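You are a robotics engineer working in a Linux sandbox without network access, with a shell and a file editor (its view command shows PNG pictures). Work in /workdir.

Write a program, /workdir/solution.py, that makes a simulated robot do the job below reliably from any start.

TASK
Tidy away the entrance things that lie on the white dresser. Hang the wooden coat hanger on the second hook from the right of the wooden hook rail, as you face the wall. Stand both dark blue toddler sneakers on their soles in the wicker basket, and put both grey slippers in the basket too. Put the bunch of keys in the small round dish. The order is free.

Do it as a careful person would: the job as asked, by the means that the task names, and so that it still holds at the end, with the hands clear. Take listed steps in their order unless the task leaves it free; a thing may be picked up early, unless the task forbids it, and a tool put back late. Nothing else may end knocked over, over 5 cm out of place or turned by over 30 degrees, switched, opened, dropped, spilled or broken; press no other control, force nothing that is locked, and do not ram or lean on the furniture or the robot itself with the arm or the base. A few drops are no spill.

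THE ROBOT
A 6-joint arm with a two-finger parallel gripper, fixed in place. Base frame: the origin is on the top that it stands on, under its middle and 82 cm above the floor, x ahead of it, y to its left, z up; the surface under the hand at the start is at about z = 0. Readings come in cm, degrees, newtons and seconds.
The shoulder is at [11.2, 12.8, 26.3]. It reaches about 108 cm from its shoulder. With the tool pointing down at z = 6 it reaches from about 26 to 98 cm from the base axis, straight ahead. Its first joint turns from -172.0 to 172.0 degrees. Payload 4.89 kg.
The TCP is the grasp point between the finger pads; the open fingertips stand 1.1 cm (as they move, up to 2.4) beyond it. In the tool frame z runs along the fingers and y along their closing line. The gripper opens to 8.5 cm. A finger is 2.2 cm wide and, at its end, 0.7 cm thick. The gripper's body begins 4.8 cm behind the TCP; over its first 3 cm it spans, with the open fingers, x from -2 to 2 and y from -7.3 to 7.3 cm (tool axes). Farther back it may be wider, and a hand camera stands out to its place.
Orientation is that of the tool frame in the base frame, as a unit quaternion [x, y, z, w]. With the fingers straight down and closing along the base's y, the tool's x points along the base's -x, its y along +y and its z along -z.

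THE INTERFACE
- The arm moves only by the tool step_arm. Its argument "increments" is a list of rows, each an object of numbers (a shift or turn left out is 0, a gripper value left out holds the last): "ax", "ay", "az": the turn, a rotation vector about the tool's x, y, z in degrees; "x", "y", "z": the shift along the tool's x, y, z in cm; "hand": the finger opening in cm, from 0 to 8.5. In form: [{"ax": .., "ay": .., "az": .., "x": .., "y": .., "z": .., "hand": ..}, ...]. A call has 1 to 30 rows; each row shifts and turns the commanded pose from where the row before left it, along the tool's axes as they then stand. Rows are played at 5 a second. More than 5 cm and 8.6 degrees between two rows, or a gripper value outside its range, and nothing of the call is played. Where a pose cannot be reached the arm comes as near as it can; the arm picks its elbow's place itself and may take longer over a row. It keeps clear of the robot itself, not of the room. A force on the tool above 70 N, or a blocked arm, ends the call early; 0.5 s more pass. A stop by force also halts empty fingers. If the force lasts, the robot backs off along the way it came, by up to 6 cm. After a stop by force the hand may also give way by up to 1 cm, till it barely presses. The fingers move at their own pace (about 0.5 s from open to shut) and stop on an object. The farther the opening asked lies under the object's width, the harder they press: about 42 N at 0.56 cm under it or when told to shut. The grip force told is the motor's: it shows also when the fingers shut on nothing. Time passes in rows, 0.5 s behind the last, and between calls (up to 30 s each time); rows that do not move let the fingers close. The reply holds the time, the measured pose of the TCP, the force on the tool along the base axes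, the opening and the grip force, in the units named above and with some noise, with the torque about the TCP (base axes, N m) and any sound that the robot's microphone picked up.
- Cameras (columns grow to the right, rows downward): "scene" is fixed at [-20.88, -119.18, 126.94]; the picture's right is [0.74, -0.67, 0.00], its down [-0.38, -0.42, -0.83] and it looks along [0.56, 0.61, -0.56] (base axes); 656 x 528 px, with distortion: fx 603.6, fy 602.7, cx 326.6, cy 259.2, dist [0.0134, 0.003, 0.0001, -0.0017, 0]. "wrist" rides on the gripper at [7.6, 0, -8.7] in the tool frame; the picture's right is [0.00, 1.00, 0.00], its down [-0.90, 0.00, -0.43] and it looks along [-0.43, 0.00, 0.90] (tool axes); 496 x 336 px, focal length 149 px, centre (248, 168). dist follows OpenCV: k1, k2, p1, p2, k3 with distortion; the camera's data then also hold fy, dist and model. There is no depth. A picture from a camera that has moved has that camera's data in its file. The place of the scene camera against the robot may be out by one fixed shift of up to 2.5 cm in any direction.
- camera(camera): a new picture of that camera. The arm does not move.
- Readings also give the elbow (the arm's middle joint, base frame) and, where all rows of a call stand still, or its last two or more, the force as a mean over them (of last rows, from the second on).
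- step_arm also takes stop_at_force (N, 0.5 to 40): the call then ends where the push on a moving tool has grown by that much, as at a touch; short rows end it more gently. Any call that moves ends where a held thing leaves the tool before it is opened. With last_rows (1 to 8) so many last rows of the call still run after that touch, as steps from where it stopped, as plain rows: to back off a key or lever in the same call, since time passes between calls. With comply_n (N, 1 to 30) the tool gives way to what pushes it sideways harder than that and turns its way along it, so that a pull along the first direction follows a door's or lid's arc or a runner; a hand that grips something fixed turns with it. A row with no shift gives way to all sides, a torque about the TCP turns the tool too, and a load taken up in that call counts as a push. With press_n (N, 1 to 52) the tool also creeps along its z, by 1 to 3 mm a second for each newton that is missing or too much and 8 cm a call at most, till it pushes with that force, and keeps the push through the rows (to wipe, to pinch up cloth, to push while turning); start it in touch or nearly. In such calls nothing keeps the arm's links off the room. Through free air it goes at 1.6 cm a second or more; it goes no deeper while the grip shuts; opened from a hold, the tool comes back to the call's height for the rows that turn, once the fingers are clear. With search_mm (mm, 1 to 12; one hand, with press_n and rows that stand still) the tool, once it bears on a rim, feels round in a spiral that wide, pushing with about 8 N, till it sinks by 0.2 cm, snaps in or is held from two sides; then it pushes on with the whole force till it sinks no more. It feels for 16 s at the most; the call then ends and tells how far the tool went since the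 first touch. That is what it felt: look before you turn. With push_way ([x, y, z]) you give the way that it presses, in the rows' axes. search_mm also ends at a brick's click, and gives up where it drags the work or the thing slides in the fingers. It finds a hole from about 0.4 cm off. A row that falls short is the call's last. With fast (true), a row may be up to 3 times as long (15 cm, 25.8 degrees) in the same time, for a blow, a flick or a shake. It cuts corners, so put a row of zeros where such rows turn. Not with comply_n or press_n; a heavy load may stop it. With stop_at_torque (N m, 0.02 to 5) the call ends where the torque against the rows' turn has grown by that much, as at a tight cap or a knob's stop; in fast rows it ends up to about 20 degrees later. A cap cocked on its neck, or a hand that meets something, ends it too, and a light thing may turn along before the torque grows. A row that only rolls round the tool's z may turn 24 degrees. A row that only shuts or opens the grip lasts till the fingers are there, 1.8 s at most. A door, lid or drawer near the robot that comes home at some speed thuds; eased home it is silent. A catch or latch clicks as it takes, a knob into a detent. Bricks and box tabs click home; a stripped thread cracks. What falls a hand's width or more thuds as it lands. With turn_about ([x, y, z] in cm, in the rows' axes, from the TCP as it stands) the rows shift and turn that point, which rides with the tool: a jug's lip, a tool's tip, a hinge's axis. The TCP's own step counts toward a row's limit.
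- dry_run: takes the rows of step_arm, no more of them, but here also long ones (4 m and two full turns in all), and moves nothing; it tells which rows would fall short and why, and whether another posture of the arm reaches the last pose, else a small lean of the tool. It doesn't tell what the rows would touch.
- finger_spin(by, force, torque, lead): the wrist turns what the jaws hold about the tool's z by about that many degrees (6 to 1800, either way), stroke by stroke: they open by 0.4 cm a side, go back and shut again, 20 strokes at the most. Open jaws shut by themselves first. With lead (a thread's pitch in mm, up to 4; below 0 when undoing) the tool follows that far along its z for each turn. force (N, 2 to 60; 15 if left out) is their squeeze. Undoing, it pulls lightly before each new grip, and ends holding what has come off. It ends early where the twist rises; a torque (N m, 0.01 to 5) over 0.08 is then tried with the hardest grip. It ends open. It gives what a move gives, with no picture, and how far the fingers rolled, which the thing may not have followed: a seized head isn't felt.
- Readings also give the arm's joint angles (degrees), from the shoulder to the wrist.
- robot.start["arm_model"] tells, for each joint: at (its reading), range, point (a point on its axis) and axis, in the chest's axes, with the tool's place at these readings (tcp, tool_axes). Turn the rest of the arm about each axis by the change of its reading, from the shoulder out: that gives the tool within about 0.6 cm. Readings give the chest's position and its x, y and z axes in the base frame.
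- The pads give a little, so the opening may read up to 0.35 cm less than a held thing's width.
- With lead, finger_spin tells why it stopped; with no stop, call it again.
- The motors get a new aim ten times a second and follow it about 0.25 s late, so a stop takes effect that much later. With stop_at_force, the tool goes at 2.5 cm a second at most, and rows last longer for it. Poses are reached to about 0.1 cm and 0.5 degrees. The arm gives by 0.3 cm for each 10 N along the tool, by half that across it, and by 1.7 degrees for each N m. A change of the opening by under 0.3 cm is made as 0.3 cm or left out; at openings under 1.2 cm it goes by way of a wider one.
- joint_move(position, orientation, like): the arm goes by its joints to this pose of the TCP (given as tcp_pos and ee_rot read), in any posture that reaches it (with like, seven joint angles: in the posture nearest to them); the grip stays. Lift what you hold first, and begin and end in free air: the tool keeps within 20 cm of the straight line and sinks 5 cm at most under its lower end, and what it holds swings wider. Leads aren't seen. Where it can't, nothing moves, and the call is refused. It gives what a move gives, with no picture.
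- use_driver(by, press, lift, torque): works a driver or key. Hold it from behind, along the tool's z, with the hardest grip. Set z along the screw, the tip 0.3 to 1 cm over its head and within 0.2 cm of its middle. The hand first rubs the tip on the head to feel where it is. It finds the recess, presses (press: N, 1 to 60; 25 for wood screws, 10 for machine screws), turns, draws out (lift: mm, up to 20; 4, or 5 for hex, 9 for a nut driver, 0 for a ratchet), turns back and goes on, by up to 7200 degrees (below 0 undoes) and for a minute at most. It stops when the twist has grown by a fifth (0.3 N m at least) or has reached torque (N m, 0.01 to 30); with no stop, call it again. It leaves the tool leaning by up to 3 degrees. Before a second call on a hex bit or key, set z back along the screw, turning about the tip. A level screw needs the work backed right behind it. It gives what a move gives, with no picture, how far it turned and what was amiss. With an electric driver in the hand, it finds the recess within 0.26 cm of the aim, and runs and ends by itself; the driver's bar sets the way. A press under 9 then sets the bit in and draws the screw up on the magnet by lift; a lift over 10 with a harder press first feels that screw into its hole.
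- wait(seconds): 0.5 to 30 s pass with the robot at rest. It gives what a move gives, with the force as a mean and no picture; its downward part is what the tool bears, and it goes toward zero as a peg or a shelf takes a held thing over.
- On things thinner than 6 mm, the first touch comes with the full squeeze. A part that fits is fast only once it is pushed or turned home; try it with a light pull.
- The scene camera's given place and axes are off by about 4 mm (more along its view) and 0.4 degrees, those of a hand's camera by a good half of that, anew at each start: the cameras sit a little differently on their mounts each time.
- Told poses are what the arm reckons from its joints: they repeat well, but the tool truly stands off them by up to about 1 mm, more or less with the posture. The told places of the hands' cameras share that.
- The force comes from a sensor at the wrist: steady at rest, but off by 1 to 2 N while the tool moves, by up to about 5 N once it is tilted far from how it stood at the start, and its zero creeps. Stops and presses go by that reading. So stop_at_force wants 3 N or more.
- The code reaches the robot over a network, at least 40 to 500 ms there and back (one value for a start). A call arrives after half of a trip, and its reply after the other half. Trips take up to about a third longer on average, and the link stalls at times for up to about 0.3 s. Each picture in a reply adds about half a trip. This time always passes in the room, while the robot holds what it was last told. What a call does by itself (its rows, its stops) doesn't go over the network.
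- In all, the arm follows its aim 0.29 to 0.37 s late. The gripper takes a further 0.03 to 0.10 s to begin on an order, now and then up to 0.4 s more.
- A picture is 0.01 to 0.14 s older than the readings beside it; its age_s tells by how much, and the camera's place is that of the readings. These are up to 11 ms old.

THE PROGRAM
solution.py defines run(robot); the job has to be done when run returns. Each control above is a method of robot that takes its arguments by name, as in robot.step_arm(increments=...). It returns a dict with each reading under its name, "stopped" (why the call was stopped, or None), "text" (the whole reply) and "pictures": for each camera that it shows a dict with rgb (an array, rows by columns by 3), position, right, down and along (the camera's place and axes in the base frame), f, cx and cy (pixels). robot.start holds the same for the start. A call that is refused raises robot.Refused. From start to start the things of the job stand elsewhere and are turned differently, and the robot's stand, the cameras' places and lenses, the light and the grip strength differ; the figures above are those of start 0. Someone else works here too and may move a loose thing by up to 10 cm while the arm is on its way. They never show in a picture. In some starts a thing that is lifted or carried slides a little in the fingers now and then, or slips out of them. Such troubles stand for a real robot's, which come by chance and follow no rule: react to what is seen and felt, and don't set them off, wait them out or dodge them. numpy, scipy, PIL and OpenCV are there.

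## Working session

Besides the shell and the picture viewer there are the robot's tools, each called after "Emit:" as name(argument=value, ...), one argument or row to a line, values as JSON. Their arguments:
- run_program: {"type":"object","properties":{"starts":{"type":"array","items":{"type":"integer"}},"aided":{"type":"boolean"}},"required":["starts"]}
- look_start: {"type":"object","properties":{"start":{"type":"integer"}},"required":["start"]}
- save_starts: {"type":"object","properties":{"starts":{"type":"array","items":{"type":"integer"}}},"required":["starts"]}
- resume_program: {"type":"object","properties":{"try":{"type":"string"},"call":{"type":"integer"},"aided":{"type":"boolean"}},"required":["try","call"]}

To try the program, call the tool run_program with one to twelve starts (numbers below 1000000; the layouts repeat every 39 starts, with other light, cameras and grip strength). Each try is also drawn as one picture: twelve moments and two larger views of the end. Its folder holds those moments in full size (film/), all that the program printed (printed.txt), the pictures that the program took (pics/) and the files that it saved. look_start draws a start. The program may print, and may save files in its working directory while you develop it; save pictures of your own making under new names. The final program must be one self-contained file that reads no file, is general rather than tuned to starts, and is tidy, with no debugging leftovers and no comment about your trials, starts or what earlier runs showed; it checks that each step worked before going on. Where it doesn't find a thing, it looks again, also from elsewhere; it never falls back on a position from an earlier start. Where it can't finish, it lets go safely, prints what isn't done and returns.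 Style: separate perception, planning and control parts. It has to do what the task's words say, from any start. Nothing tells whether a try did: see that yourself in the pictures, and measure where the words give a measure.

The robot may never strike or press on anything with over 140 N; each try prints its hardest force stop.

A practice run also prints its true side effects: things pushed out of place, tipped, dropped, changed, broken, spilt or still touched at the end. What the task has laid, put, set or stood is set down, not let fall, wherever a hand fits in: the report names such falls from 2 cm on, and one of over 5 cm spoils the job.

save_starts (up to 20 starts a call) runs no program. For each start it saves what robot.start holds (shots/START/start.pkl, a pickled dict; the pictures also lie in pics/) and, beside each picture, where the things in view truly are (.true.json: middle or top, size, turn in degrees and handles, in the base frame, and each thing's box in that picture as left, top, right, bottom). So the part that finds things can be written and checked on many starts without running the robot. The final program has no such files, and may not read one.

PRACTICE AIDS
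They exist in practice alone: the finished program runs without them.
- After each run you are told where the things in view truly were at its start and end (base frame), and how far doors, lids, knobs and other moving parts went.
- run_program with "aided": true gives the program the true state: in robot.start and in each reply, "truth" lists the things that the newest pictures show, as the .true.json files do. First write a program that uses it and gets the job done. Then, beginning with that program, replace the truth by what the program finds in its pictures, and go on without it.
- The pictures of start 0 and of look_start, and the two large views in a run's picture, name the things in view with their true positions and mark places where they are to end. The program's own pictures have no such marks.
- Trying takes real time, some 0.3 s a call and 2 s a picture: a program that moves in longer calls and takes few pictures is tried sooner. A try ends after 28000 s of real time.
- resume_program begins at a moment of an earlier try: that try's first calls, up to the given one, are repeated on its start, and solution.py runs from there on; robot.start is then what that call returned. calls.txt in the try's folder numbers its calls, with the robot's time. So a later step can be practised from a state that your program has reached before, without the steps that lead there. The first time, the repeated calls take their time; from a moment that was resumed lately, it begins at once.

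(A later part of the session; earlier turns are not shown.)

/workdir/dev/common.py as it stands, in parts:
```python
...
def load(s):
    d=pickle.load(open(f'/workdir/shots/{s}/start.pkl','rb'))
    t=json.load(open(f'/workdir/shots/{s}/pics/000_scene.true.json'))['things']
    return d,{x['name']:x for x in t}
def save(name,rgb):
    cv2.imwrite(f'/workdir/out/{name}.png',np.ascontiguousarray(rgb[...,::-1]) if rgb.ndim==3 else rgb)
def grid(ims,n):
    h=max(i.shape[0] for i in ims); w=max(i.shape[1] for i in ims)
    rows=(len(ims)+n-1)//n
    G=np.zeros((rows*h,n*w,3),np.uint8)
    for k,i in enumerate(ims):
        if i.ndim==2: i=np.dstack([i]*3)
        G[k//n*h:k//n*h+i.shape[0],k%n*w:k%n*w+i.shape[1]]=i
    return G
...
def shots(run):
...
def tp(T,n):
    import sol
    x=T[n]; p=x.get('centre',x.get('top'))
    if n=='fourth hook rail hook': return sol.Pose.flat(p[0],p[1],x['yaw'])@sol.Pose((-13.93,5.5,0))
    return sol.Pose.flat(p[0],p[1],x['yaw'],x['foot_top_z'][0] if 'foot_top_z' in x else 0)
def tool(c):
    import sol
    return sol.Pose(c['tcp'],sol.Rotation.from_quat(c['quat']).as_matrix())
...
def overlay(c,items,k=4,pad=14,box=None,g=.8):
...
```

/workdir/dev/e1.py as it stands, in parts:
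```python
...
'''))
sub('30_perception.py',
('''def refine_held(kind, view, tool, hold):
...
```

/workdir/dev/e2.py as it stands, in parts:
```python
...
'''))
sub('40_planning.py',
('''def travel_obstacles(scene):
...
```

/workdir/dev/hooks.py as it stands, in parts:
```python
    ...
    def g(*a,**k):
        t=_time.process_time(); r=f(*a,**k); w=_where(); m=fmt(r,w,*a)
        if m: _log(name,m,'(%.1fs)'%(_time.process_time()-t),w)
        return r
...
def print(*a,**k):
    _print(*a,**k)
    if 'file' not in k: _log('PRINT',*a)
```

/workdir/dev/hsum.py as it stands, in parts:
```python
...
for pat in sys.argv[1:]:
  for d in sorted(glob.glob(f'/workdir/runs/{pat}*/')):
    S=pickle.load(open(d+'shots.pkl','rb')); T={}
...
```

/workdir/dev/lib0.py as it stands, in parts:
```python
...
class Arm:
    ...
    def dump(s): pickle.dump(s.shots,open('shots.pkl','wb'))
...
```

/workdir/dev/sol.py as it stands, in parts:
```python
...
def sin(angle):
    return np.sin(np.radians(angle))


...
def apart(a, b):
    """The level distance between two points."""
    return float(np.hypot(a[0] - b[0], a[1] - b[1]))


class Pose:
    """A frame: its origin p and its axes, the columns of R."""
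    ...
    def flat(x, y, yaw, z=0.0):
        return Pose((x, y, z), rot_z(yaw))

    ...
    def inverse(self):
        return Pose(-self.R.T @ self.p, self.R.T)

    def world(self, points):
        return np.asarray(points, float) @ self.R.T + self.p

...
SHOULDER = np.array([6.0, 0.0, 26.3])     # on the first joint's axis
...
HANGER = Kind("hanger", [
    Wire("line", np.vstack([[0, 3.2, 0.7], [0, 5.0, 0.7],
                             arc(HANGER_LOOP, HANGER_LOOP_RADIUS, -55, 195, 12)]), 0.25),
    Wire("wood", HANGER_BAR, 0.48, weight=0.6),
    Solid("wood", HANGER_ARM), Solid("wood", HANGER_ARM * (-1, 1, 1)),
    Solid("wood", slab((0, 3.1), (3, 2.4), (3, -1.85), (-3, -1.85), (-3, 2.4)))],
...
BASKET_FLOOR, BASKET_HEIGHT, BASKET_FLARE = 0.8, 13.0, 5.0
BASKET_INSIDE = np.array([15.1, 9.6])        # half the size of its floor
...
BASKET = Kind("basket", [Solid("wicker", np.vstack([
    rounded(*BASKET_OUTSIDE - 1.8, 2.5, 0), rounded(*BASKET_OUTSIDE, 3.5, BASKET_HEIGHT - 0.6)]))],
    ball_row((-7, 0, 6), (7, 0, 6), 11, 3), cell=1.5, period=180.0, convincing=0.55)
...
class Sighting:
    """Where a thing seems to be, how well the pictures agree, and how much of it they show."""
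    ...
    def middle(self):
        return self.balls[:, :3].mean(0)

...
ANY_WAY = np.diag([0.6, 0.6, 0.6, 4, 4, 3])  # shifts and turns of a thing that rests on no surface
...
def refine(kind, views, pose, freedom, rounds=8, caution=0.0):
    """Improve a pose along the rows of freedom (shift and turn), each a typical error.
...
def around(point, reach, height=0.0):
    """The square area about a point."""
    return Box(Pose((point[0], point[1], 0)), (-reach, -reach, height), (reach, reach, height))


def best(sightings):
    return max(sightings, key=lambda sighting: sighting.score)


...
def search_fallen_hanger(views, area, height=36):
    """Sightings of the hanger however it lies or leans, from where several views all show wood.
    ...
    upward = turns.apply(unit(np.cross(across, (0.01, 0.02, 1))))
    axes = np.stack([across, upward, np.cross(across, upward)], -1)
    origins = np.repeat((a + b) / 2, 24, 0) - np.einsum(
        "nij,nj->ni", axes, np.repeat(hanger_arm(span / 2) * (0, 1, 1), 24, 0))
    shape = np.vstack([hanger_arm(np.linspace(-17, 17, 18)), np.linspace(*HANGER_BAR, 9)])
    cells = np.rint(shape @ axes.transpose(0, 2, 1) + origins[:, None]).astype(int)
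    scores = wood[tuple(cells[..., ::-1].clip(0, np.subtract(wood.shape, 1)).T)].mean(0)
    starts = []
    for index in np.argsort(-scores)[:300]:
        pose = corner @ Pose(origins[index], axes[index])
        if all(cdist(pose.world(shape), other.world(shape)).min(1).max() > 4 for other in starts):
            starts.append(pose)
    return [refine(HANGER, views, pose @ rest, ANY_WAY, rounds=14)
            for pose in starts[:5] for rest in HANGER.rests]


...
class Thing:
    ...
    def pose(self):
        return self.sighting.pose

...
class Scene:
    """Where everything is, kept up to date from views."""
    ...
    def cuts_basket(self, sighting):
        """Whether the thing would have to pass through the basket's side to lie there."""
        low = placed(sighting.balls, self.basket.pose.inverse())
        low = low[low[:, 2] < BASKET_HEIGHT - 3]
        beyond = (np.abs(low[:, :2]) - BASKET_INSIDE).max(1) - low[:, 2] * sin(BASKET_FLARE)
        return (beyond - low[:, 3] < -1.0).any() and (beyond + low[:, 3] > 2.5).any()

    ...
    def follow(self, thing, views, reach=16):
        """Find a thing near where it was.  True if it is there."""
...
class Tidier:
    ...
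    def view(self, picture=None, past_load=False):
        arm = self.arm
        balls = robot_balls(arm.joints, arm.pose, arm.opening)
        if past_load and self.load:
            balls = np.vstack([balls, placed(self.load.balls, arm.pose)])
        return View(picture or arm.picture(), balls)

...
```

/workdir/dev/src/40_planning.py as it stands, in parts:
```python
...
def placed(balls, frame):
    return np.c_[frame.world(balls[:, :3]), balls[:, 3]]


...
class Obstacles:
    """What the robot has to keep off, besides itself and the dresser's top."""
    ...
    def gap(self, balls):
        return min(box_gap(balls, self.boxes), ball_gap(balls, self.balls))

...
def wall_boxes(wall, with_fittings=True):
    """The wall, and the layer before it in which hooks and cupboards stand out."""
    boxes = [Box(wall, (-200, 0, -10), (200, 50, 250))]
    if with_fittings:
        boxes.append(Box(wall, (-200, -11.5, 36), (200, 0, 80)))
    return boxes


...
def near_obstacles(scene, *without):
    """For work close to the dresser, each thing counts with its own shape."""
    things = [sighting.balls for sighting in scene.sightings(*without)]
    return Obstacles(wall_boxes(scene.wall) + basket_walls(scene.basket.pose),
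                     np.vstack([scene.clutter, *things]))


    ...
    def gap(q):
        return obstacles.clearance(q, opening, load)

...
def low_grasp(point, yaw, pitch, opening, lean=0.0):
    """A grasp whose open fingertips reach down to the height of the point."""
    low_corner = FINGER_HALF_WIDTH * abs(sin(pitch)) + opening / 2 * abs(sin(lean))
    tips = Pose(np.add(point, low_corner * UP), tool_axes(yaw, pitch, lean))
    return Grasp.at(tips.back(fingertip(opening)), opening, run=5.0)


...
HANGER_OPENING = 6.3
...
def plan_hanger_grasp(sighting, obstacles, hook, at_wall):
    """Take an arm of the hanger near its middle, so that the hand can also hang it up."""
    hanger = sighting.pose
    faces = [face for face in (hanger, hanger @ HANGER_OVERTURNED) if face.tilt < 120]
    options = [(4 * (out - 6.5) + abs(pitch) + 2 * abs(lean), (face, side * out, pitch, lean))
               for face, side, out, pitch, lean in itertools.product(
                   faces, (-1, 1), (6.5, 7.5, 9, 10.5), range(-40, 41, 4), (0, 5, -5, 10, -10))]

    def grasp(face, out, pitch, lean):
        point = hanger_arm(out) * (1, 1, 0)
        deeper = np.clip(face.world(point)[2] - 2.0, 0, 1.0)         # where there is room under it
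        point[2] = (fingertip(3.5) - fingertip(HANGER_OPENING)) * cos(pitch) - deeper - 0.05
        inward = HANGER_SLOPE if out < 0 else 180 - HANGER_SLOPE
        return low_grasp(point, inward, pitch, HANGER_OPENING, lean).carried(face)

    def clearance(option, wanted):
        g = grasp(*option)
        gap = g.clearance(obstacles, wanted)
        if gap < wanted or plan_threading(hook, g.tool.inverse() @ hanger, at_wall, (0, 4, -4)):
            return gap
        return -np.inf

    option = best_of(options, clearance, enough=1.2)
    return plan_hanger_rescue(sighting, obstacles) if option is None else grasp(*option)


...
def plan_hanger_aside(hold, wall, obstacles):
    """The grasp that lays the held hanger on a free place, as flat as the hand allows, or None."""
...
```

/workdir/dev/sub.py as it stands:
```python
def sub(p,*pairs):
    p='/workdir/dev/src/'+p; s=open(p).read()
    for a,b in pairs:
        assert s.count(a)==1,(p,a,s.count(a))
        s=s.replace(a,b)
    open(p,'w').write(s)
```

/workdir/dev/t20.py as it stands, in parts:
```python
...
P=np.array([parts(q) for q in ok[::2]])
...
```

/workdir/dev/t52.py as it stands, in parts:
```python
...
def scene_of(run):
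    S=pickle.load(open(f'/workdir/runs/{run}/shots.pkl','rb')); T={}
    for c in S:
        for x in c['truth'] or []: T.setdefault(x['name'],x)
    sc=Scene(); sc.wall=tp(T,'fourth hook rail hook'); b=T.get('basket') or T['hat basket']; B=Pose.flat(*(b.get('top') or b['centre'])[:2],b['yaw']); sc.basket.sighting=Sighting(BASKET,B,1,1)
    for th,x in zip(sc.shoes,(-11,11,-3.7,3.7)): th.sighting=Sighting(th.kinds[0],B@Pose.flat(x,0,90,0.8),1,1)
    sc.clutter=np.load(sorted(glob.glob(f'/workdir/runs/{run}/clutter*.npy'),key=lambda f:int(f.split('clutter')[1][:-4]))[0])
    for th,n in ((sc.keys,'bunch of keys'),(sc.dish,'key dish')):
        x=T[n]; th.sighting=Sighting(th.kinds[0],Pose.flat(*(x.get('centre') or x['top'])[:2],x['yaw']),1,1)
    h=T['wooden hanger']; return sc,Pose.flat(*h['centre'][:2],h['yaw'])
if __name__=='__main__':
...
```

```bash
cd /workdir/dev; python3 - <<'E'
from sub import sub
sub('40_planning.py',
('''    options = [(4 * (out - 6.5) + abs(pitch) + 2 * abs(lean), (face, side * out, pitch, lean))
               for face, side, out, pitch, lean in itertools.product(
                   faces, (-1, 1), (6.5, 7.5, 9, 10.5), range(-40, 41, 4), (0, 5, -5, 10, -10))]

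    def grasp(face, out, pitch, lean):''','''    options = [(4 * (out - 6.5) + abs(pitch) + 2 * abs(lean) + 3 * abs(skew),
                (face, side * out, pitch, lean, skew))
               for face, side, out, pitch, (lean, skew) in itertools.product(
                   faces, (-1, 1), (6.5, 7.5, 9, 10.5), range(-40, 41, 4),
                   [(0, 0), *((a, 0) for a in (5, -5, 10, -10)), *((0, a) for a in (4, -4, 8, -8))])]

    def grasp(face, out, pitch, lean, skew):'''),
('return low_grasp(point, inward, pitch, HANGER_OPENING, lean)','return low_grasp(point, inward + skew, pitch, HANGER_OPENING, lean)'))
E
sh build.sh x_hfall.py; cat > t53.py <<'E'
from t52 import *
from multiprocessing import Pool
import collections
runs=['031_start7','031_start12','031_start19','031_start21','031_start30','029_start134','029_start137','027_start42','027_start43','027_start44','027_start45','027_start39']
def job(run):
    sc,H=scene_of(run); ob=near_obstacles(sc,sc.hanger); aw=Obstacles(wall_boxes(sc.wall,False)); rng=np.random.default_rng(0); out=''
    for name,dx,da in (('slip',2,10),('moved',7,25)):
        C=collections.Counter(); bad=[]; n=0; tm=0
        while n<24:
            d=rng.uniform(-dx,dx,2); a=rng.uniform(-da,da)
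            s=Sighting(HANGER,Pose.flat(*(H.p[:2]+sc.wall.R[:2,:2]@d),H.yaw+a),1,1)
            if ob.gap(s.balls)<-0.3: continue
            n+=1; t=time.time(); g=plan_hanger_grasp(s,ob,sc.hook,aw); tm=max(tm,time.time()-t)
            k='none' if g is None else 'direct' if not g.makeshift else 'rescue' if plan_hanger_aside(g.tool.inverse()@s.pose,sc.wall,ob) else 'noaside'; C[k]+=1
            if k in('none','noaside'): bad.append((*d.round().astype(int).tolist(),round(a)))
        out+=' %s %s %s %.1fs'%(name,dict(C),bad[:3],tm)
    return run+' r%.0f'%apart(H.p,SHOULDER)+out
with Pool(2) as P: print('\n'.join(P.map(job,runs)))
E
timeout 560 python3 t53.py; grep "hanger" ../runs/031_start12/log.txt | grep -v "find_hanging\|search_fallen\|basket\|measure_wall" | cut -c1-150 | awk -F'[][]' '$2>125 && $2<183'
```

```text
031_start7 r105 slip {'direct': 24} [] 0.1s moved {'direct': 24} [] 0.2s
031_start12 r100 slip {'direct': 24} [] 0.1s moved {'direct': 24} [] 0.3s
031_start19 r100 slip {'direct': 24} [] 0.1s moved {'direct': 24} [] 0.2s
031_start21 r96 slip {'direct': 24} [] 0.1s moved {'direct': 24} [] 0.4s
031_start30 r101 slip {'direct': 24} [] 0.1s moved {'direct': 24} [] 0.2s
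029_start134 r106 slip {'direct': 24} [] 0.1s moved {'direct': 24} [] 0.1s
029_start137 r105 slip {'direct': 24} [] 0.1s moved {'direct': 24} [] 0.2s
027_start42 r105 slip {'direct': 24} [] 0.1s moved {'direct': 24} [] 0.1s
027_start43 r105 slip {'direct': 24} [] 0.1s moved {'direct': 24} [] 0.1s
027_start44 r96 slip {'direct': 24} [] 0.2s moved {'direct': 24} [] 0.4s
027_start45 r101 slip {'direct': 24} [] 0.3s moved {'direct': 24} [] 0.6s
027_start39 r105 slip {'direct': 24} [] 0.1s moved {'direct': 24} [] 0.2s
[130] refine hanger 0.15 seen 1.0 at [ 67.  -18.4   0. ] yaw -13 tilt 0 | err [-11.   -2.1  -8.4] 35 ttilt 36 (0.1s) best_sighting<follow<find_fallen_
[130] search hanger 0.31 seen 1.0 at [ 83.8 -18.5   1.4] yaw 130 tilt 180 | err [ 5.8 -2.2 -8.4] 178 ttilt 36 (1.0s) best_sighting<follow<find_fallen_
[130] search hanger 0.31 seen 1.0 at [ 84.4 -12.3   2.2] yaw 4 tilt 180 | err [ 6.4  4.  -7.6] 52 ttilt 36 (1.0s) best_sighting<follow<find_fallen_han
[136] plan_hanger_grasp [ 70.2 -13.3   9.3] q [-23  36 100 140  92 -86] tilt 5 open 6.3 slide None (0.8s) reach_for<pick<hang_hanger<work_on
[138] refine hanger 0.31 seen 0.7 at [ 69.5 -18.4  12. ] yaw 103 tilt 42 | err [-8.3 -1.6  3.5] 151 ttilt 36 (0.1s) best_sighting<follow<reach_for<pic
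[138] search hanger 0.45 seen 1.0 at [ 82.  -15.7   0. ] yaw -38 tilt 0 | err [ 4.   0.6 -8.4] 10 ttilt 36 (0.5s) best_sighting<follow<reach_for<pick
[138] search hanger 0.37 seen 0.9 at [ 82.6 -15.8   0.8] yaw 94 tilt 0 | err [ 4.6  0.5 -7.6] 142 ttilt 36 (0.5s) best_sighting<follow<reach_for<pick
[140] refine hanger 0.32 seen 0.9 at [ 69.6 -18.2  12. ] yaw 99 tilt 42 | err [-8.2 -1.4  3.5] 147 ttilt 36 (0.1s) best_sighting<follow<find<reach_for
[140] search hanger 0.47 seen 1.0 at [ 84.7 -16.5   0. ] yaw -47 tilt 0 | err [ 6.7 -0.2 -8.4] 1 ttilt 36 (0.5s) best_sighting<follow<find<reach_for
[140] search hanger 0.38 seen 0.9 at [ 81.6 -14.4   0.8] yaw -178 tilt 0 | err [ 3.6  1.9 -7.6] -130 ttilt 36 (0.5s) best_sighting<follow<find<reach_f
[140] plan_hanger_grasp [ 70.5 -13.1   9.3] q [-22  36 100 141  92 -85] tilt 6 open 6.3 slide None (0.9s) reach_for<pick<hang_hanger<work_on
[142] refine hanger 0.33 seen 0.7 at [ 69.6 -17.6  12. ] yaw 101 tilt 41 | err [-8.3 -0.9  3.4] 149 ttilt 36 (0.1s) best_sighting<follow<reach_for<pic
[142] search hanger 0.45 seen 1.0 at [ 83.1 -16.6   1.4] yaw 139 tilt 180 | err [ 5.1 -0.3 -8.4] -173 ttilt 36 (0.5s) best_sighting<follow<reach_for<p
[142] search hanger 0.38 seen 1.0 at [ 81.5 -14.8   0.8] yaw -177 tilt 0 | err [ 3.5  1.5 -7.6] -129 ttilt 36 (0.5s) best_sighting<follow<reach_for<pi
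[144] refine hanger 0.27 seen 0.8 at [ 69.1 -18.1  12. ] yaw 101 tilt 41 | err [-8.7 -1.3  3.4] 149 ttilt 36 (0.1s) confirm<reach_for<pick<hang_hanger
[145] STOP stopped in row 8: the force on the tool changed by as much as was asked; the commanded pos straight<move<pick<hang_hanger [ 69.8 -12.9  10.
[146] refine hanger 0.30 seen 0.8 at [ 69.4 -18.6  12. ] yaw 102 tilt 41 | err [-8.5 -1.9  3.4] 150 ttilt 36 (0.1s) confirm<pick<hang_hanger<work_on
[148] PRINT Trouble: the fingers missed the hanger.
[165] refine hanger 0.14 seen 1.0 at [ 70.7 -20.7   0. ] yaw 3 tilt 0 | err [-7.5 -4.5 -8.5] 52 ttilt 35 (0.1s) best_sighting<follow<find_fallen_hange
[165] search hanger 0.33 seen 1.0 at [ 83.2 -16.2   0. ] yaw -46 tilt 0 | err [ 5.  -0.  -8.5] 3 ttilt 35 (1.0s) best_sighting<follow<find_fallen_hang
[165] search hanger 0.32 seen 1.0 at [ 80.8 -12.1   2.2] yaw -11 tilt 180 | err [ 2.6  4.1 -7.7] 38 ttilt 35 (1.0s) best_sighting<follow<find_fallen_h
[171] plan_hanger_grasp [ 70.5 -12.9   9.2] q [-22  37  98 137  94 -83] tilt 5 open 6.3 slide None (0.9s) reach_for<pick<hang_hanger<work_on
[173] refine hanger 0.30 seen 0.7 at [ 69.3 -18.2  11.5] yaw 100 tilt 40 | err [-8.7 -1.5  2.8] 149 ttilt 35 (0.1s) best_sighting<follow<reach_for<pic
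[173] search hanger 0.47 seen 1.0 at [ 83.6 -16.7   1.4] yaw 136 tilt 180 | err [ 5.4 -0.5 -8.5] -175 ttilt 35 (0.4s) best_sighting<follow<reach_for<p
[173] search hanger 0.39 seen 1.0 at [ 82.2 -15.4   0.8] yaw -179 tilt 0 | err [ 4.   0.8 -7.7] -130 ttilt 35; 0.38@83,-16 (0.4s) best_sighting<follow
[175] refine hanger 0.31 seen 0.9 at [ 69.4 -18.2  11.5] yaw 100 tilt 39 | err [-8.7 -1.5  2.8] 149 ttilt 35 (0.1s) best_sighting<follow<find<reach_fo
[175] search hanger 0.48 seen 1.0 at [ 84.8 -16.6   0. ] yaw -47 tilt 0 | err [ 6.6 -0.4 -8.5] 2 ttilt 35 (0.5s) best_sighting<follow<find<reach_for
[175] search hanger 0.47 seen 1.0 at [ 82.  -14.8   2.2] yaw 138 tilt 180 | err [ 3.8  1.4 -7.7] -173 ttilt 35 (0.4s) best_sighting<follow<find<reach_
[177] refine hanger 0.29 seen 1.0 at [ 69.4 -18.3  11.4] yaw 100 tilt 41 | err [-8.7 -1.7  2.7] 149 ttilt 35 (0.1s) best_sighting<follow<find<reach_fo
[177] search hanger 0.43 seen 1.0 at [ 82.4 -14.9   0. ] yaw -43 tilt 0 | err [ 4.2  1.3 -8.5] 6 ttilt 35 (0.8s) best_sighting<follow<find<reach_for
[177] search hanger 0.38 seen 1.0 at [ 85.1 -13.8   2.2] yaw 13 tilt 180 | err [ 6.9  2.4 -7.7] 62 ttilt 35 (0.7s) best_sighting<follow<find<reach_for
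[177] plan_hanger_grasp [ 70.3 -13.1   9. ] q [-23  37  99 138  90 -85] tilt 3 open 6.3 slide None (0.8s) reach_for<pick<hang_hanger<work_on
[179] refine hanger 0.32 seen 0.7 at [ 69.4 -18.2  11.3] yaw 102 tilt 42 | err [-8.7 -1.6  2.7] 151 ttilt 35 (0.1s) best_sighting<follow<reach_for<pic
[179] search hanger 0.38 seen 1.0 at [ 70.6 -11.4   0. ] yaw -4 tilt 0 | err [-7.6  4.8 -8.5] 45 ttilt 35 (0.4s) best_sighting<follow<reach_for<pick
[179] search hanger 0.38 seen 0.9 at [ 79.6 -12.7   2.2] yaw 12 tilt 180 | err [ 1.4  3.5 -7.7] 61 ttilt 35 (0.4s) best_sighting<follow<reach_for<pick
[181] refine hanger 0.26 seen 0.8 at [ 69.6 -18.5  11.3] yaw 100 tilt 42 | err [-8.5 -1.9  2.7] 149 ttilt 35 (0.0s) confirm<reach_for<pick<hang_hanger
[182] STOP stopped in row 7: the force on the tool changed by as much as was asked; the commanded pos straight<move<pick<hang_hanger [ 70.4 -13.2  10.
[182] PRINT Trouble: the fingers did not get round the hanger.
```

```bash
cd /workdir/dev; cat > mkfallen.py <<'E'
import sys,glob,pickle
from common import *
from sol import *
G=[]
for pat in sys.argv[1:]:
  for d in sorted(glob.glob(f'/workdir/runs/{pat}*/')):
    run=d.split('/')[-2]; S=[c for c in shots(run) if c['cam']=='wrist']; T={}; last=None; same=0
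    for i,c in enumerate(S):
        T.update(c['T'])
        if i>=3 and all('find_fallen' in x['tag'] for x in S[i-3:i+1]) and (i+1==len(S) or 'find_fallen' not in S[i+1]['tag']):
            h=T['wooden hanger']; same=same+1 if last is not None and np.linalg.norm(np.subtract(h['centre'],last))<1.5 else 0; last=h['centre']
            if same>=(2 if h['centre'][2]>2 else 1): continue
            b=T.get('basket') or T['hat basket']
            G.append(dict(run=run,views=[{k:v for k,v in x.items() if k!='V'} for x in S[i-3:i+1]],wall=tp(T,'fourth hook rail hook'),basket=Pose.flat(*(b.get('top') or b['centre'])[:2],b['yaw']),h=h))
print(len(G)); pickle.dump(G,open('fallen2.pkl','wb'))
E
python3 mkfallen.py 031; cat > t54.py <<'E'
import sys,pickle,time
from common import *
from sol import *
import sol
from multiprocessing import Pool
G=pickle.load(open('fallen2.pkl','rb'))+[g for g in pickle.load(open('fallen.pkl','rb'))]
def job(i):
    g=G[i]; V=[view(c) for c in g['views']]; h=g['h']
    sc=Scene(); sc.wall=g['wall']; sc.basket.sighting=Sighting(BASKET,Pose.flat(*g['basket'].p[:2],g['basket'].yaw),1,1); sc.hanger.handled=True
    sc.is_background=lambda s:False
    sc.hanger.sighting=Sighting(HANGER,Pose((h['centre'][0]+6,h['centre'][1]-5,0)),1,1)
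    t0=time.time(); ok=sc.follow(sc.hanger,V,reach=36); s=sc.hanger.sighting
    err=np.linalg.norm(s.pose.world((0,0,.7))-h['centre'])
    return ok and err<1.6,'%d:%s/%d t%d z%d %s %.2f e%.1f'%(i,g['run'][-2:],g['views'][2]['call'],h['tilt'],h['centre'][2],'' if ok else 'NONE',s.score,err),s.score,time.time()-t0
if __name__=='__main__':
    with Pool(2) as P: R=P.map(job,range(len(G)))
    print('bad:',' | '.join(r[1] for r in R if not r[0])); print(sum(r[0] for r in R),'of',len(R),'scores',sorted(round(r[2],2) for r in R if r[0])[:12],'time %.1f'%max(r[3] for r in R))
E
timeout 570 python3 t54.py
```

```text
22
bad: 8:19/223 t47 z17  0.47 e1.9 | 15:30/128 t29 z11  0.56 e18.7 | 17:30/189 t45 z8  0.53 e1.7 | 23:10/159 t40 z5 NONE 1.00 e9.3 | 24:10/202 t73 z15 NONE 1.00 e16.3 | 25:10/252 t46 z8  0.35 e6.0
32 of 38 scores [0.41, 0.41, 0.41, 0.44, 0.44, 0.45, 0.45, 0.47, 0.48, 0.49, 0.49, 0.5] time 8.2
```

```bash
cd /workdir/dev; cat > t55.py <<'E'
from t54 import *
ims=[]
for i in map(int,sys.argv[1:]):
    g=G[i]; V=[view(c) for c in g['views']]; h=g['h']
    sc=Scene(); sc.wall=g['wall']; sc.basket.sighting=Sighting(BASKET,Pose.flat(*g['basket'].p[:2],g['basket'].yaw),1,1); sc.hanger.handled=True
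    sc.is_background=lambda s:False
    sc.hanger.sighting=Sighting(HANGER,Pose((h['centre'][0]+6,h['centre'][1]-5,0)),1,1)
    ok=sc.follow(sc.hanger,V,reach=36); s=sc.hanger.sighting; print(i,s.pose.world((0,0,.7)).round(1),s.pose.yaw,s.pose.tilt,h['centre'],h['yaw'],h['tilt'],[ 'wooden hanger' in c['T'] for c in g['views']])
    ims+=[overlay(c,[(HANGER,s.pose,(0,255,0))],k=400,pad=40,g=.65) for c in g['views']]
save('a',grid(ims,4))
E
python3 t55.py 0 15
```

```text
0 [ 77.7 -16.4   8.5] 130.91712655943257 142.09201682049232 [78.0, -16.3, 9.1] -48.0 36 [True, True, True, True]
15 [35.9 54.4 12.5] 143.02555069655298 28.946696587334575 [53.9, 49.1, 11.9] -17.0 29 [True, True, True, True]
```

View /workdir/out/a.png

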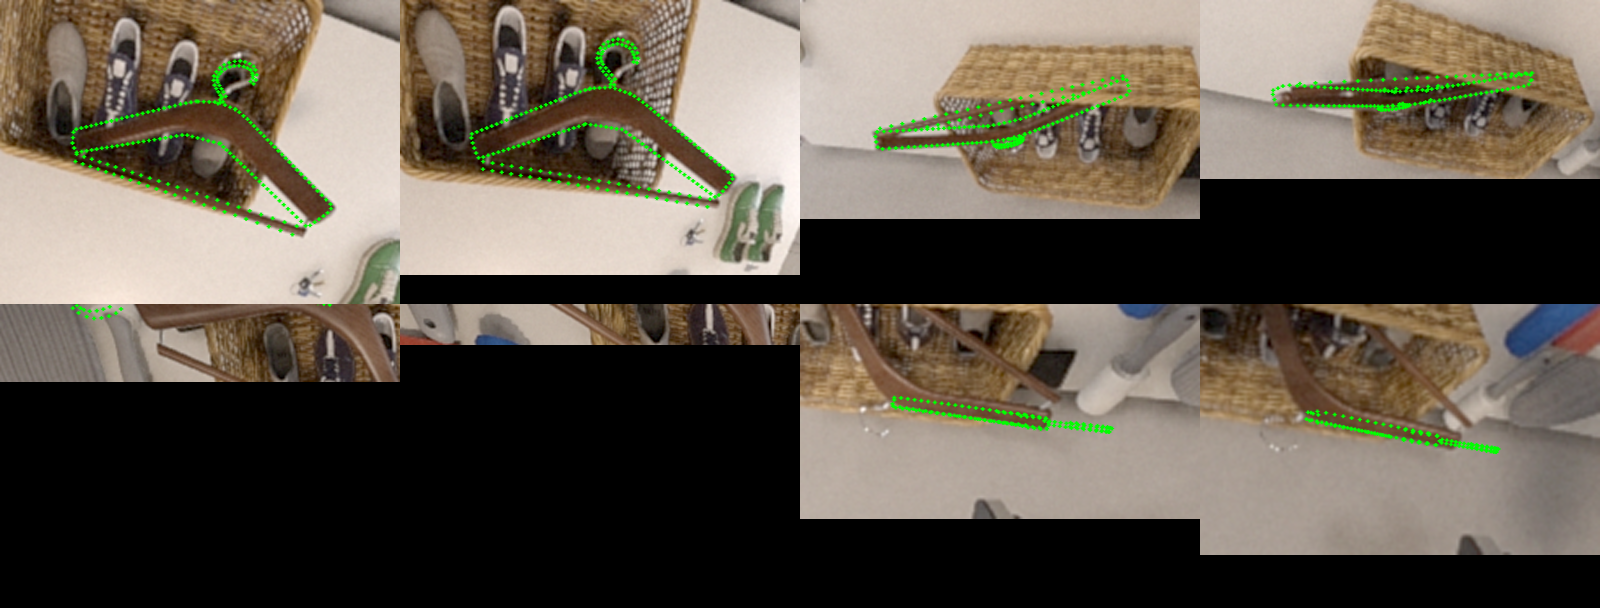

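```bash
cd /workdir/dev; cat > t54.py <<'E'
import sys,pickle,time
from common import *
from sol import *
import sol
from multiprocessing import Pool
G=pickle.load(open('fallen2.pkl','rb'))+[g for g in pickle.load(open('fallen.pkl','rb'))]
G=[g for g in G if g['h']['centre'][2]>2]
def job(a):
    i,j=a; g=G[i]; V=[view(c) for c in g['views']]; h=g['h']
    sc=Scene(); sc.wall=g['wall']; sc.basket.sighting=Sighting(BASKET,Pose.flat(*g['basket'].p[:2],g['basket'].yaw),1,1); sc.hanger.handled=True
    t0=time.time(); c=np.add(h['centre'],[(6,-5,0),(-8.3,-3.6,0),(2.6,7.4,0)][j])
    F=[s for s in search_fallen_hanger(V,around(c,36)) if s.middle[2]>1.5 and s.floor>-1.5 and not sc.cuts_basket(s)]
    if not F: return False,'%d none'%i,0,0
    s=best(F); err=np.linalg.norm(s.pose.world((0,0,.7))-h['centre'])
    return err<2.2,'%d:%s/%d %.2f e%.0f'%(i,g['run'][-2:],g['views'][2]['call'],s.score,err),s.score,time.time()-t0
if __name__=='__main__':
    with Pool(2) as P: R=P.map(job,[(i,j) for i in range(len(G)) for j in range(3)],1)
    print('bad:',' | '.join(r[1] for r in R if not r[0])); print(sum(r[0] for r in R),'of',len(R),'scores',sorted(round(r[2],2) for r in R if r[0])[:12],'time %.1f'%max(r[3] for r in R))
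E
timeout 280 python3 t54.py; python3 - <<'E'
from sub import sub
sub('30_perception.py',
('''    for index in np.argsort(-scores)[:300]:
        pose = corner @ Pose(origins[index], axes[index])
        if all(cdist(pose.world(shape), other.world(shape)).min(1).max() > 4 for other in starts):
            starts.append(pose)
    return [refine(HANGER, views, pose @ rest, ANY_WAY, rounds=14)
            for pose in starts[:5] for rest in HANGER.rests]
''','''    for index in np.argsort(-scores)[:3000]:
        pose = corner @ Pose(origins[index], axes[index])
        if len(starts) < 20 and all(cdist(pose.world(shape), other.world(shape)).min(1).max() > 4
                                    for other in starts):
            starts.append(pose)
    rough = sorted((refine(HANGER, views, pose, 1.5 * ANY_WAY) for pose in starts),
                   key=lambda sighting: -sighting.score)
    return [refine(HANGER, views, sighting.pose @ rest, ANY_WAY, rounds=14)
            for sighting in rough[:4] for rest in HANGER.rests]
'''))
E
sh build.sh x_hfall.py; timeout 290 python3 t54.py
```

```text
bad: 13:30/128 0.61 e19 | 13:30/128 0.57 e20 | 13:30/128 0.59 e12 | 19 none | 19 none | 19 none | 20 none | 20 none | 20 none | 21:10/252 0.40 e6 | 21:10/252 0.44 e5 | 21:10/252 0.45 e6
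66 of 78 scores [0.46, 0.46, 0.46, 0.46, 0.46, 0.46, 0.46, 0.46, 0.47, 0.48, 0.49, 0.49] time 4.7
bad: 13:30/128 0.61 e24 | 13:30/128 0.61 e19 | 13:30/128 0.60 e20 | 17 none | 17 none | 17 none | 19 none | 20 none | 20 none | 20 none | 21 none | 21 none | 21 none
65 of 78 scores [0.46, 0.46, 0.46, 0.46, 0.46, 0.46, 0.49, 0.49, 0.49, 0.5, 0.5, 0.5] time 9.7
```

```bash
cd /workdir/dev; cp src_v5/30_perception.py src/30_perception.py; sh build.sh x_hfall.py; grep "^\[130\]\|^\[165\]" ../runs/031_start12/log.txt | grep "search_fallen\|basket" | cut -c1-105 | sort -k4 -r | head -12
```

```text
[130] refine hanger 0.52 seen 1.0 at [ 78.3 -16.3   8.4] yaw 130 tilt 140 | err [ 0.2 -0.4 -1.2] 178 ttil
[130] refine hanger 0.52 seen 1.0 at [ 78.1 -17.1   7.4] yaw -50 tilt 39 | err [ 0.1 -0.4 -1.2] -2 ttilt 
[165] refine hanger 0.52 seen 1.0 at [ 78.1 -16.2   9.2] yaw 131 tilt 143 | err [-0.2 -0.4 -0.6] 180 ttil
[165] refine hanger 0.52 seen 1.0 at [ 77.9 -17.    8.1] yaw -49 tilt 37 | err [-0.2 -0.4 -0.5] -0 ttilt 
[130] refine hanger 0.52 seen 1.0 at [ 77.9 -16.3   9.1] yaw 131 tilt 142 | err [-0.2 -0.4 -0.6] 179 ttil
[130] refine hanger 0.52 seen 1.0 at [ 77.8 -17.2   7.8] yaw -49 tilt 39 | err [-0.1 -0.4 -0.8] -1 ttilt 
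[165] refine hanger 0.51 seen 1.0 at [ 78.8 -16.8  10.1] yaw 131 tilt 145 | err [ 0.5 -1.   0.3] -180 tti
[165] refine hanger 0.51 seen 1.0 at [ 78.6 -17.6   9. ] yaw -49 tilt 35 | err [ 0.5 -1.   0.4] 0 ttilt 3
[165] refine hanger 0.51 seen 1.0 at [ 78.3 -17.    7.5] yaw -50 tilt 38 | err [ 0.2 -0.3 -1.2] -1 ttilt 
[130] refine hanger 0.51 seen 1.0 at [ 78.3 -16.2   8.3] yaw 130 tilt 141 | err [ 0.2 -0.3 -1.4] 178 ttil
[165] refine hanger 0.51 seen 1.0 at [ 78.3 -16.1   8.7] yaw 130 tilt 142 | err [ 0.  -0.3 -1.1] 179 ttil
[165] refine hanger 0.51 seen 1.0 at [ 78.1 -16.1   9.3] yaw 131 tilt 144 | err [-0.1 -0.3 -0.5] 180 ttil
```

```bash
cd /workdir/dev; diff -rq src src_v5; grep "^\[130\]\|^\[165\]" ../runs/031_start12/log.txt | grep "refine basket" | cut -c1-110; cat > t56.py <<'E'
from t54 import *
def parts(sc,s):
    low=placed(s.balls,sc.basket.pose.inverse()); out=[]
    for top in (10,9,8):
        l=low[low[:,2]<top]
        if not len(l): out.append('-'); continue
        b=(np.abs(l[:,:2])-BASKET_INSIDE).max(1)-l[:,2]*sin(BASKET_FLARE)
        out.append('%.1f/%.1f'%((b-l[:,3]).min(),(b+l[:,3]).max()))
    return ' '.join(out)
def job(i):
    g=G[i]; V=[view(c) for c in g['views']]; h=g['h']
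    sc=Scene(); sc.wall=g['wall']; sc.basket.sighting=Sighting(BASKET,Pose.flat(*g['basket'].p[:2],g['basket'].yaw),1,1)
    F=[s for s in search_fallen_hanger(V,around(np.add(h['centre'],(6,-5,0)),36)) if s.middle[2]>1.5 and s.floor>-1.5]
    ok=[s for s in F if np.linalg.norm(s.pose.world((0,0,.7))-h['centre'])<2.2]; no=[s for s in F if np.linalg.norm(s.pose.world((0,0,.7))-h['centre'])>4]
    f=lambda s:'%.2f cut%d %s'%(s.score,sc.cuts_basket(s),parts(sc,s))
    return '%d %s true %s | false %s'%(i,g['run'][-2:],ok and f(best(ok)),no and f(best(no)))
with Pool(2) as P: print('\n'.join(P.map(job,range(len(G)),1)))
E
timeout 400 python3 t56.py
```

```text
Files src/40_planning.py and src_v5/40_planning.py differ
Files src/50_control.py and src_v5/50_control.py differ
Files src/60_job.py and src_v5/60_job.py differ
[130] refine basket 0.40 seen 1.0 at [80.4 -8.1  0. ] yaw -136 tilt 0 | err [ 8.3  0.4 -0. ] -91 ttilt None (0
[165] refine basket 0.39 seen 1.0 at [80.5 -8.1  0. ] yaw -135 tilt 0 | err [ 8.4  0.4 -0. ] -90 ttilt None (0
0 12 true 0.53 cut0 -9.7/0.8 -9.7/0.7 -9.7/0.6 | false 0.39 cut1 -11.2/10.7 -11.2/10.7 -11.2/10.4
1 12 true 0.52 cut0 -9.8/0.9 -9.8/0.8 -9.8/0.8 | false 0.39 cut0 -10.9/-2.6 -10.9/-2.7 -10.9/-2.7
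2 18 true 0.55 cut0 -7.3/0.9 -5.7/0.9 - | false []
3 18 true 0.59 cut0 -11.6/0.3 -11.6/0.3 -4.4/0.3 | false 0.46 cut1 -10.2/3.6 -10.2/3.6 -10.2/3.6
4 18 true 0.59 cut0 -10.6/-1.8 -10.6/-1.8 -10.6/-1.8 | false []
5 18 true 0.57 cut0 -11.1/-1.1 -11.1/-1.1 -11.1/-1.1 | false []
6 19 true 0.57 cut0 1.8/20.1 1.8/20.1 1.8/20.1 | false 0.45 cut0 -0.7/20.0 -0.7/20.0 -0.7/20.0
7 19 true 0.52 cut0 -9.5/-0.3 -9.5/-1.6 -9.5/-1.6 | false 0.49 cut1 -9.9/15.7 -9.9/12.9 -9.9/10.1
8 19 true 0.60 cut0 -9.8/-1.9 -9.8/-1.9 -9.8/-1.9 | false 0.49 cut1 -9.6/21.8 -9.6/21.8 -9.6/21.8
9 19 true 0.60 cut0 -10.9/-4.0 -10.9/-4.0 -10.9/-4.0 | false 0.53 cut0 3.1/19.8 5.5/19.8 5.5/19.8
10 21 true 0.50 cut0 6.3/22.7 6.6/22.7 6.6/22.7 | false 0.39 cut1 -3.6/18.7 -3.2/18.7 -2.9/18.7
11 21 true 0.46 cut0 2.9/18.4 2.9/18.4 2.9/18.4 | false 0.45 cut0 0.0/10.1 0.0/10.1 0.0/10.1
12 21 true 0.50 cut0 3.0/18.4 3.0/18.4 3.0/18.4 | false []
13 30 true [] | false 0.61 cut0 3.9/16.5 5.7/16.5 7.6/16.5
14 30 true 0.46 cut0 -11.5/1.3 -11.5/1.3 -9.4/1.3 | false 0.40 cut1 -11.2/4.6 -11.2/4.6 -11.2/3.4
15 30 true 0.58 cut0 3.6/17.6 3.6/17.6 3.6/17.6 | false []
16 30 true 0.55 cut0 4.0/17.8 4.0/17.8 4.0/17.8 | false []
17 30 true 0.46 cut0 -10.8/0.6 -10.8/0.6 -10.8/0.6 | false 0.52 cut1 -3.1/17.1 -3.1/17.1 -3.1/17.1
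18 10 true 0.57 cut0 -11.1/-3.7 -11.1/-5.1 -11.1/-6.1 | false 0.48 cut1 -10.7/3.6 -10.7/3.6 -10.7/3.6
19 10 true 0.48 cut1 -6.8/21.8 -6.8/21.8 -6.8/21.8 | false 0.56 cut1 -10.5/13.4 -10.5/12.0 -10.5/12.0
20 10 true [] | false 0.45 cut1 -3.3/20.2 -3.3/20.2 -2.8/20.2
21 10 true [] | false 0.41 cut1 -2.3/19.4 -2.3/19.3 -2.3/19.3
22 17 true 0.49 cut0 2.7/14.6 3.8/14.6 4.8/14.6 | false []
23 17 true 0.54 cut0 -9.9/-1.6 -9.9/-1.6 -9.9/-1.6 | false 0.51 cut1 -10.0/13.9 -10.0/13.9 -10.0/13.9
24 17 true 0.59 cut0 - - - | false 0.39 cut0 -0.8/11.5 -0.8/11.5 -0.8/9.7
25 17 true 0.57 cut0 4.0/26.5 4.0/26.5 4.0/26.5 | false []
```

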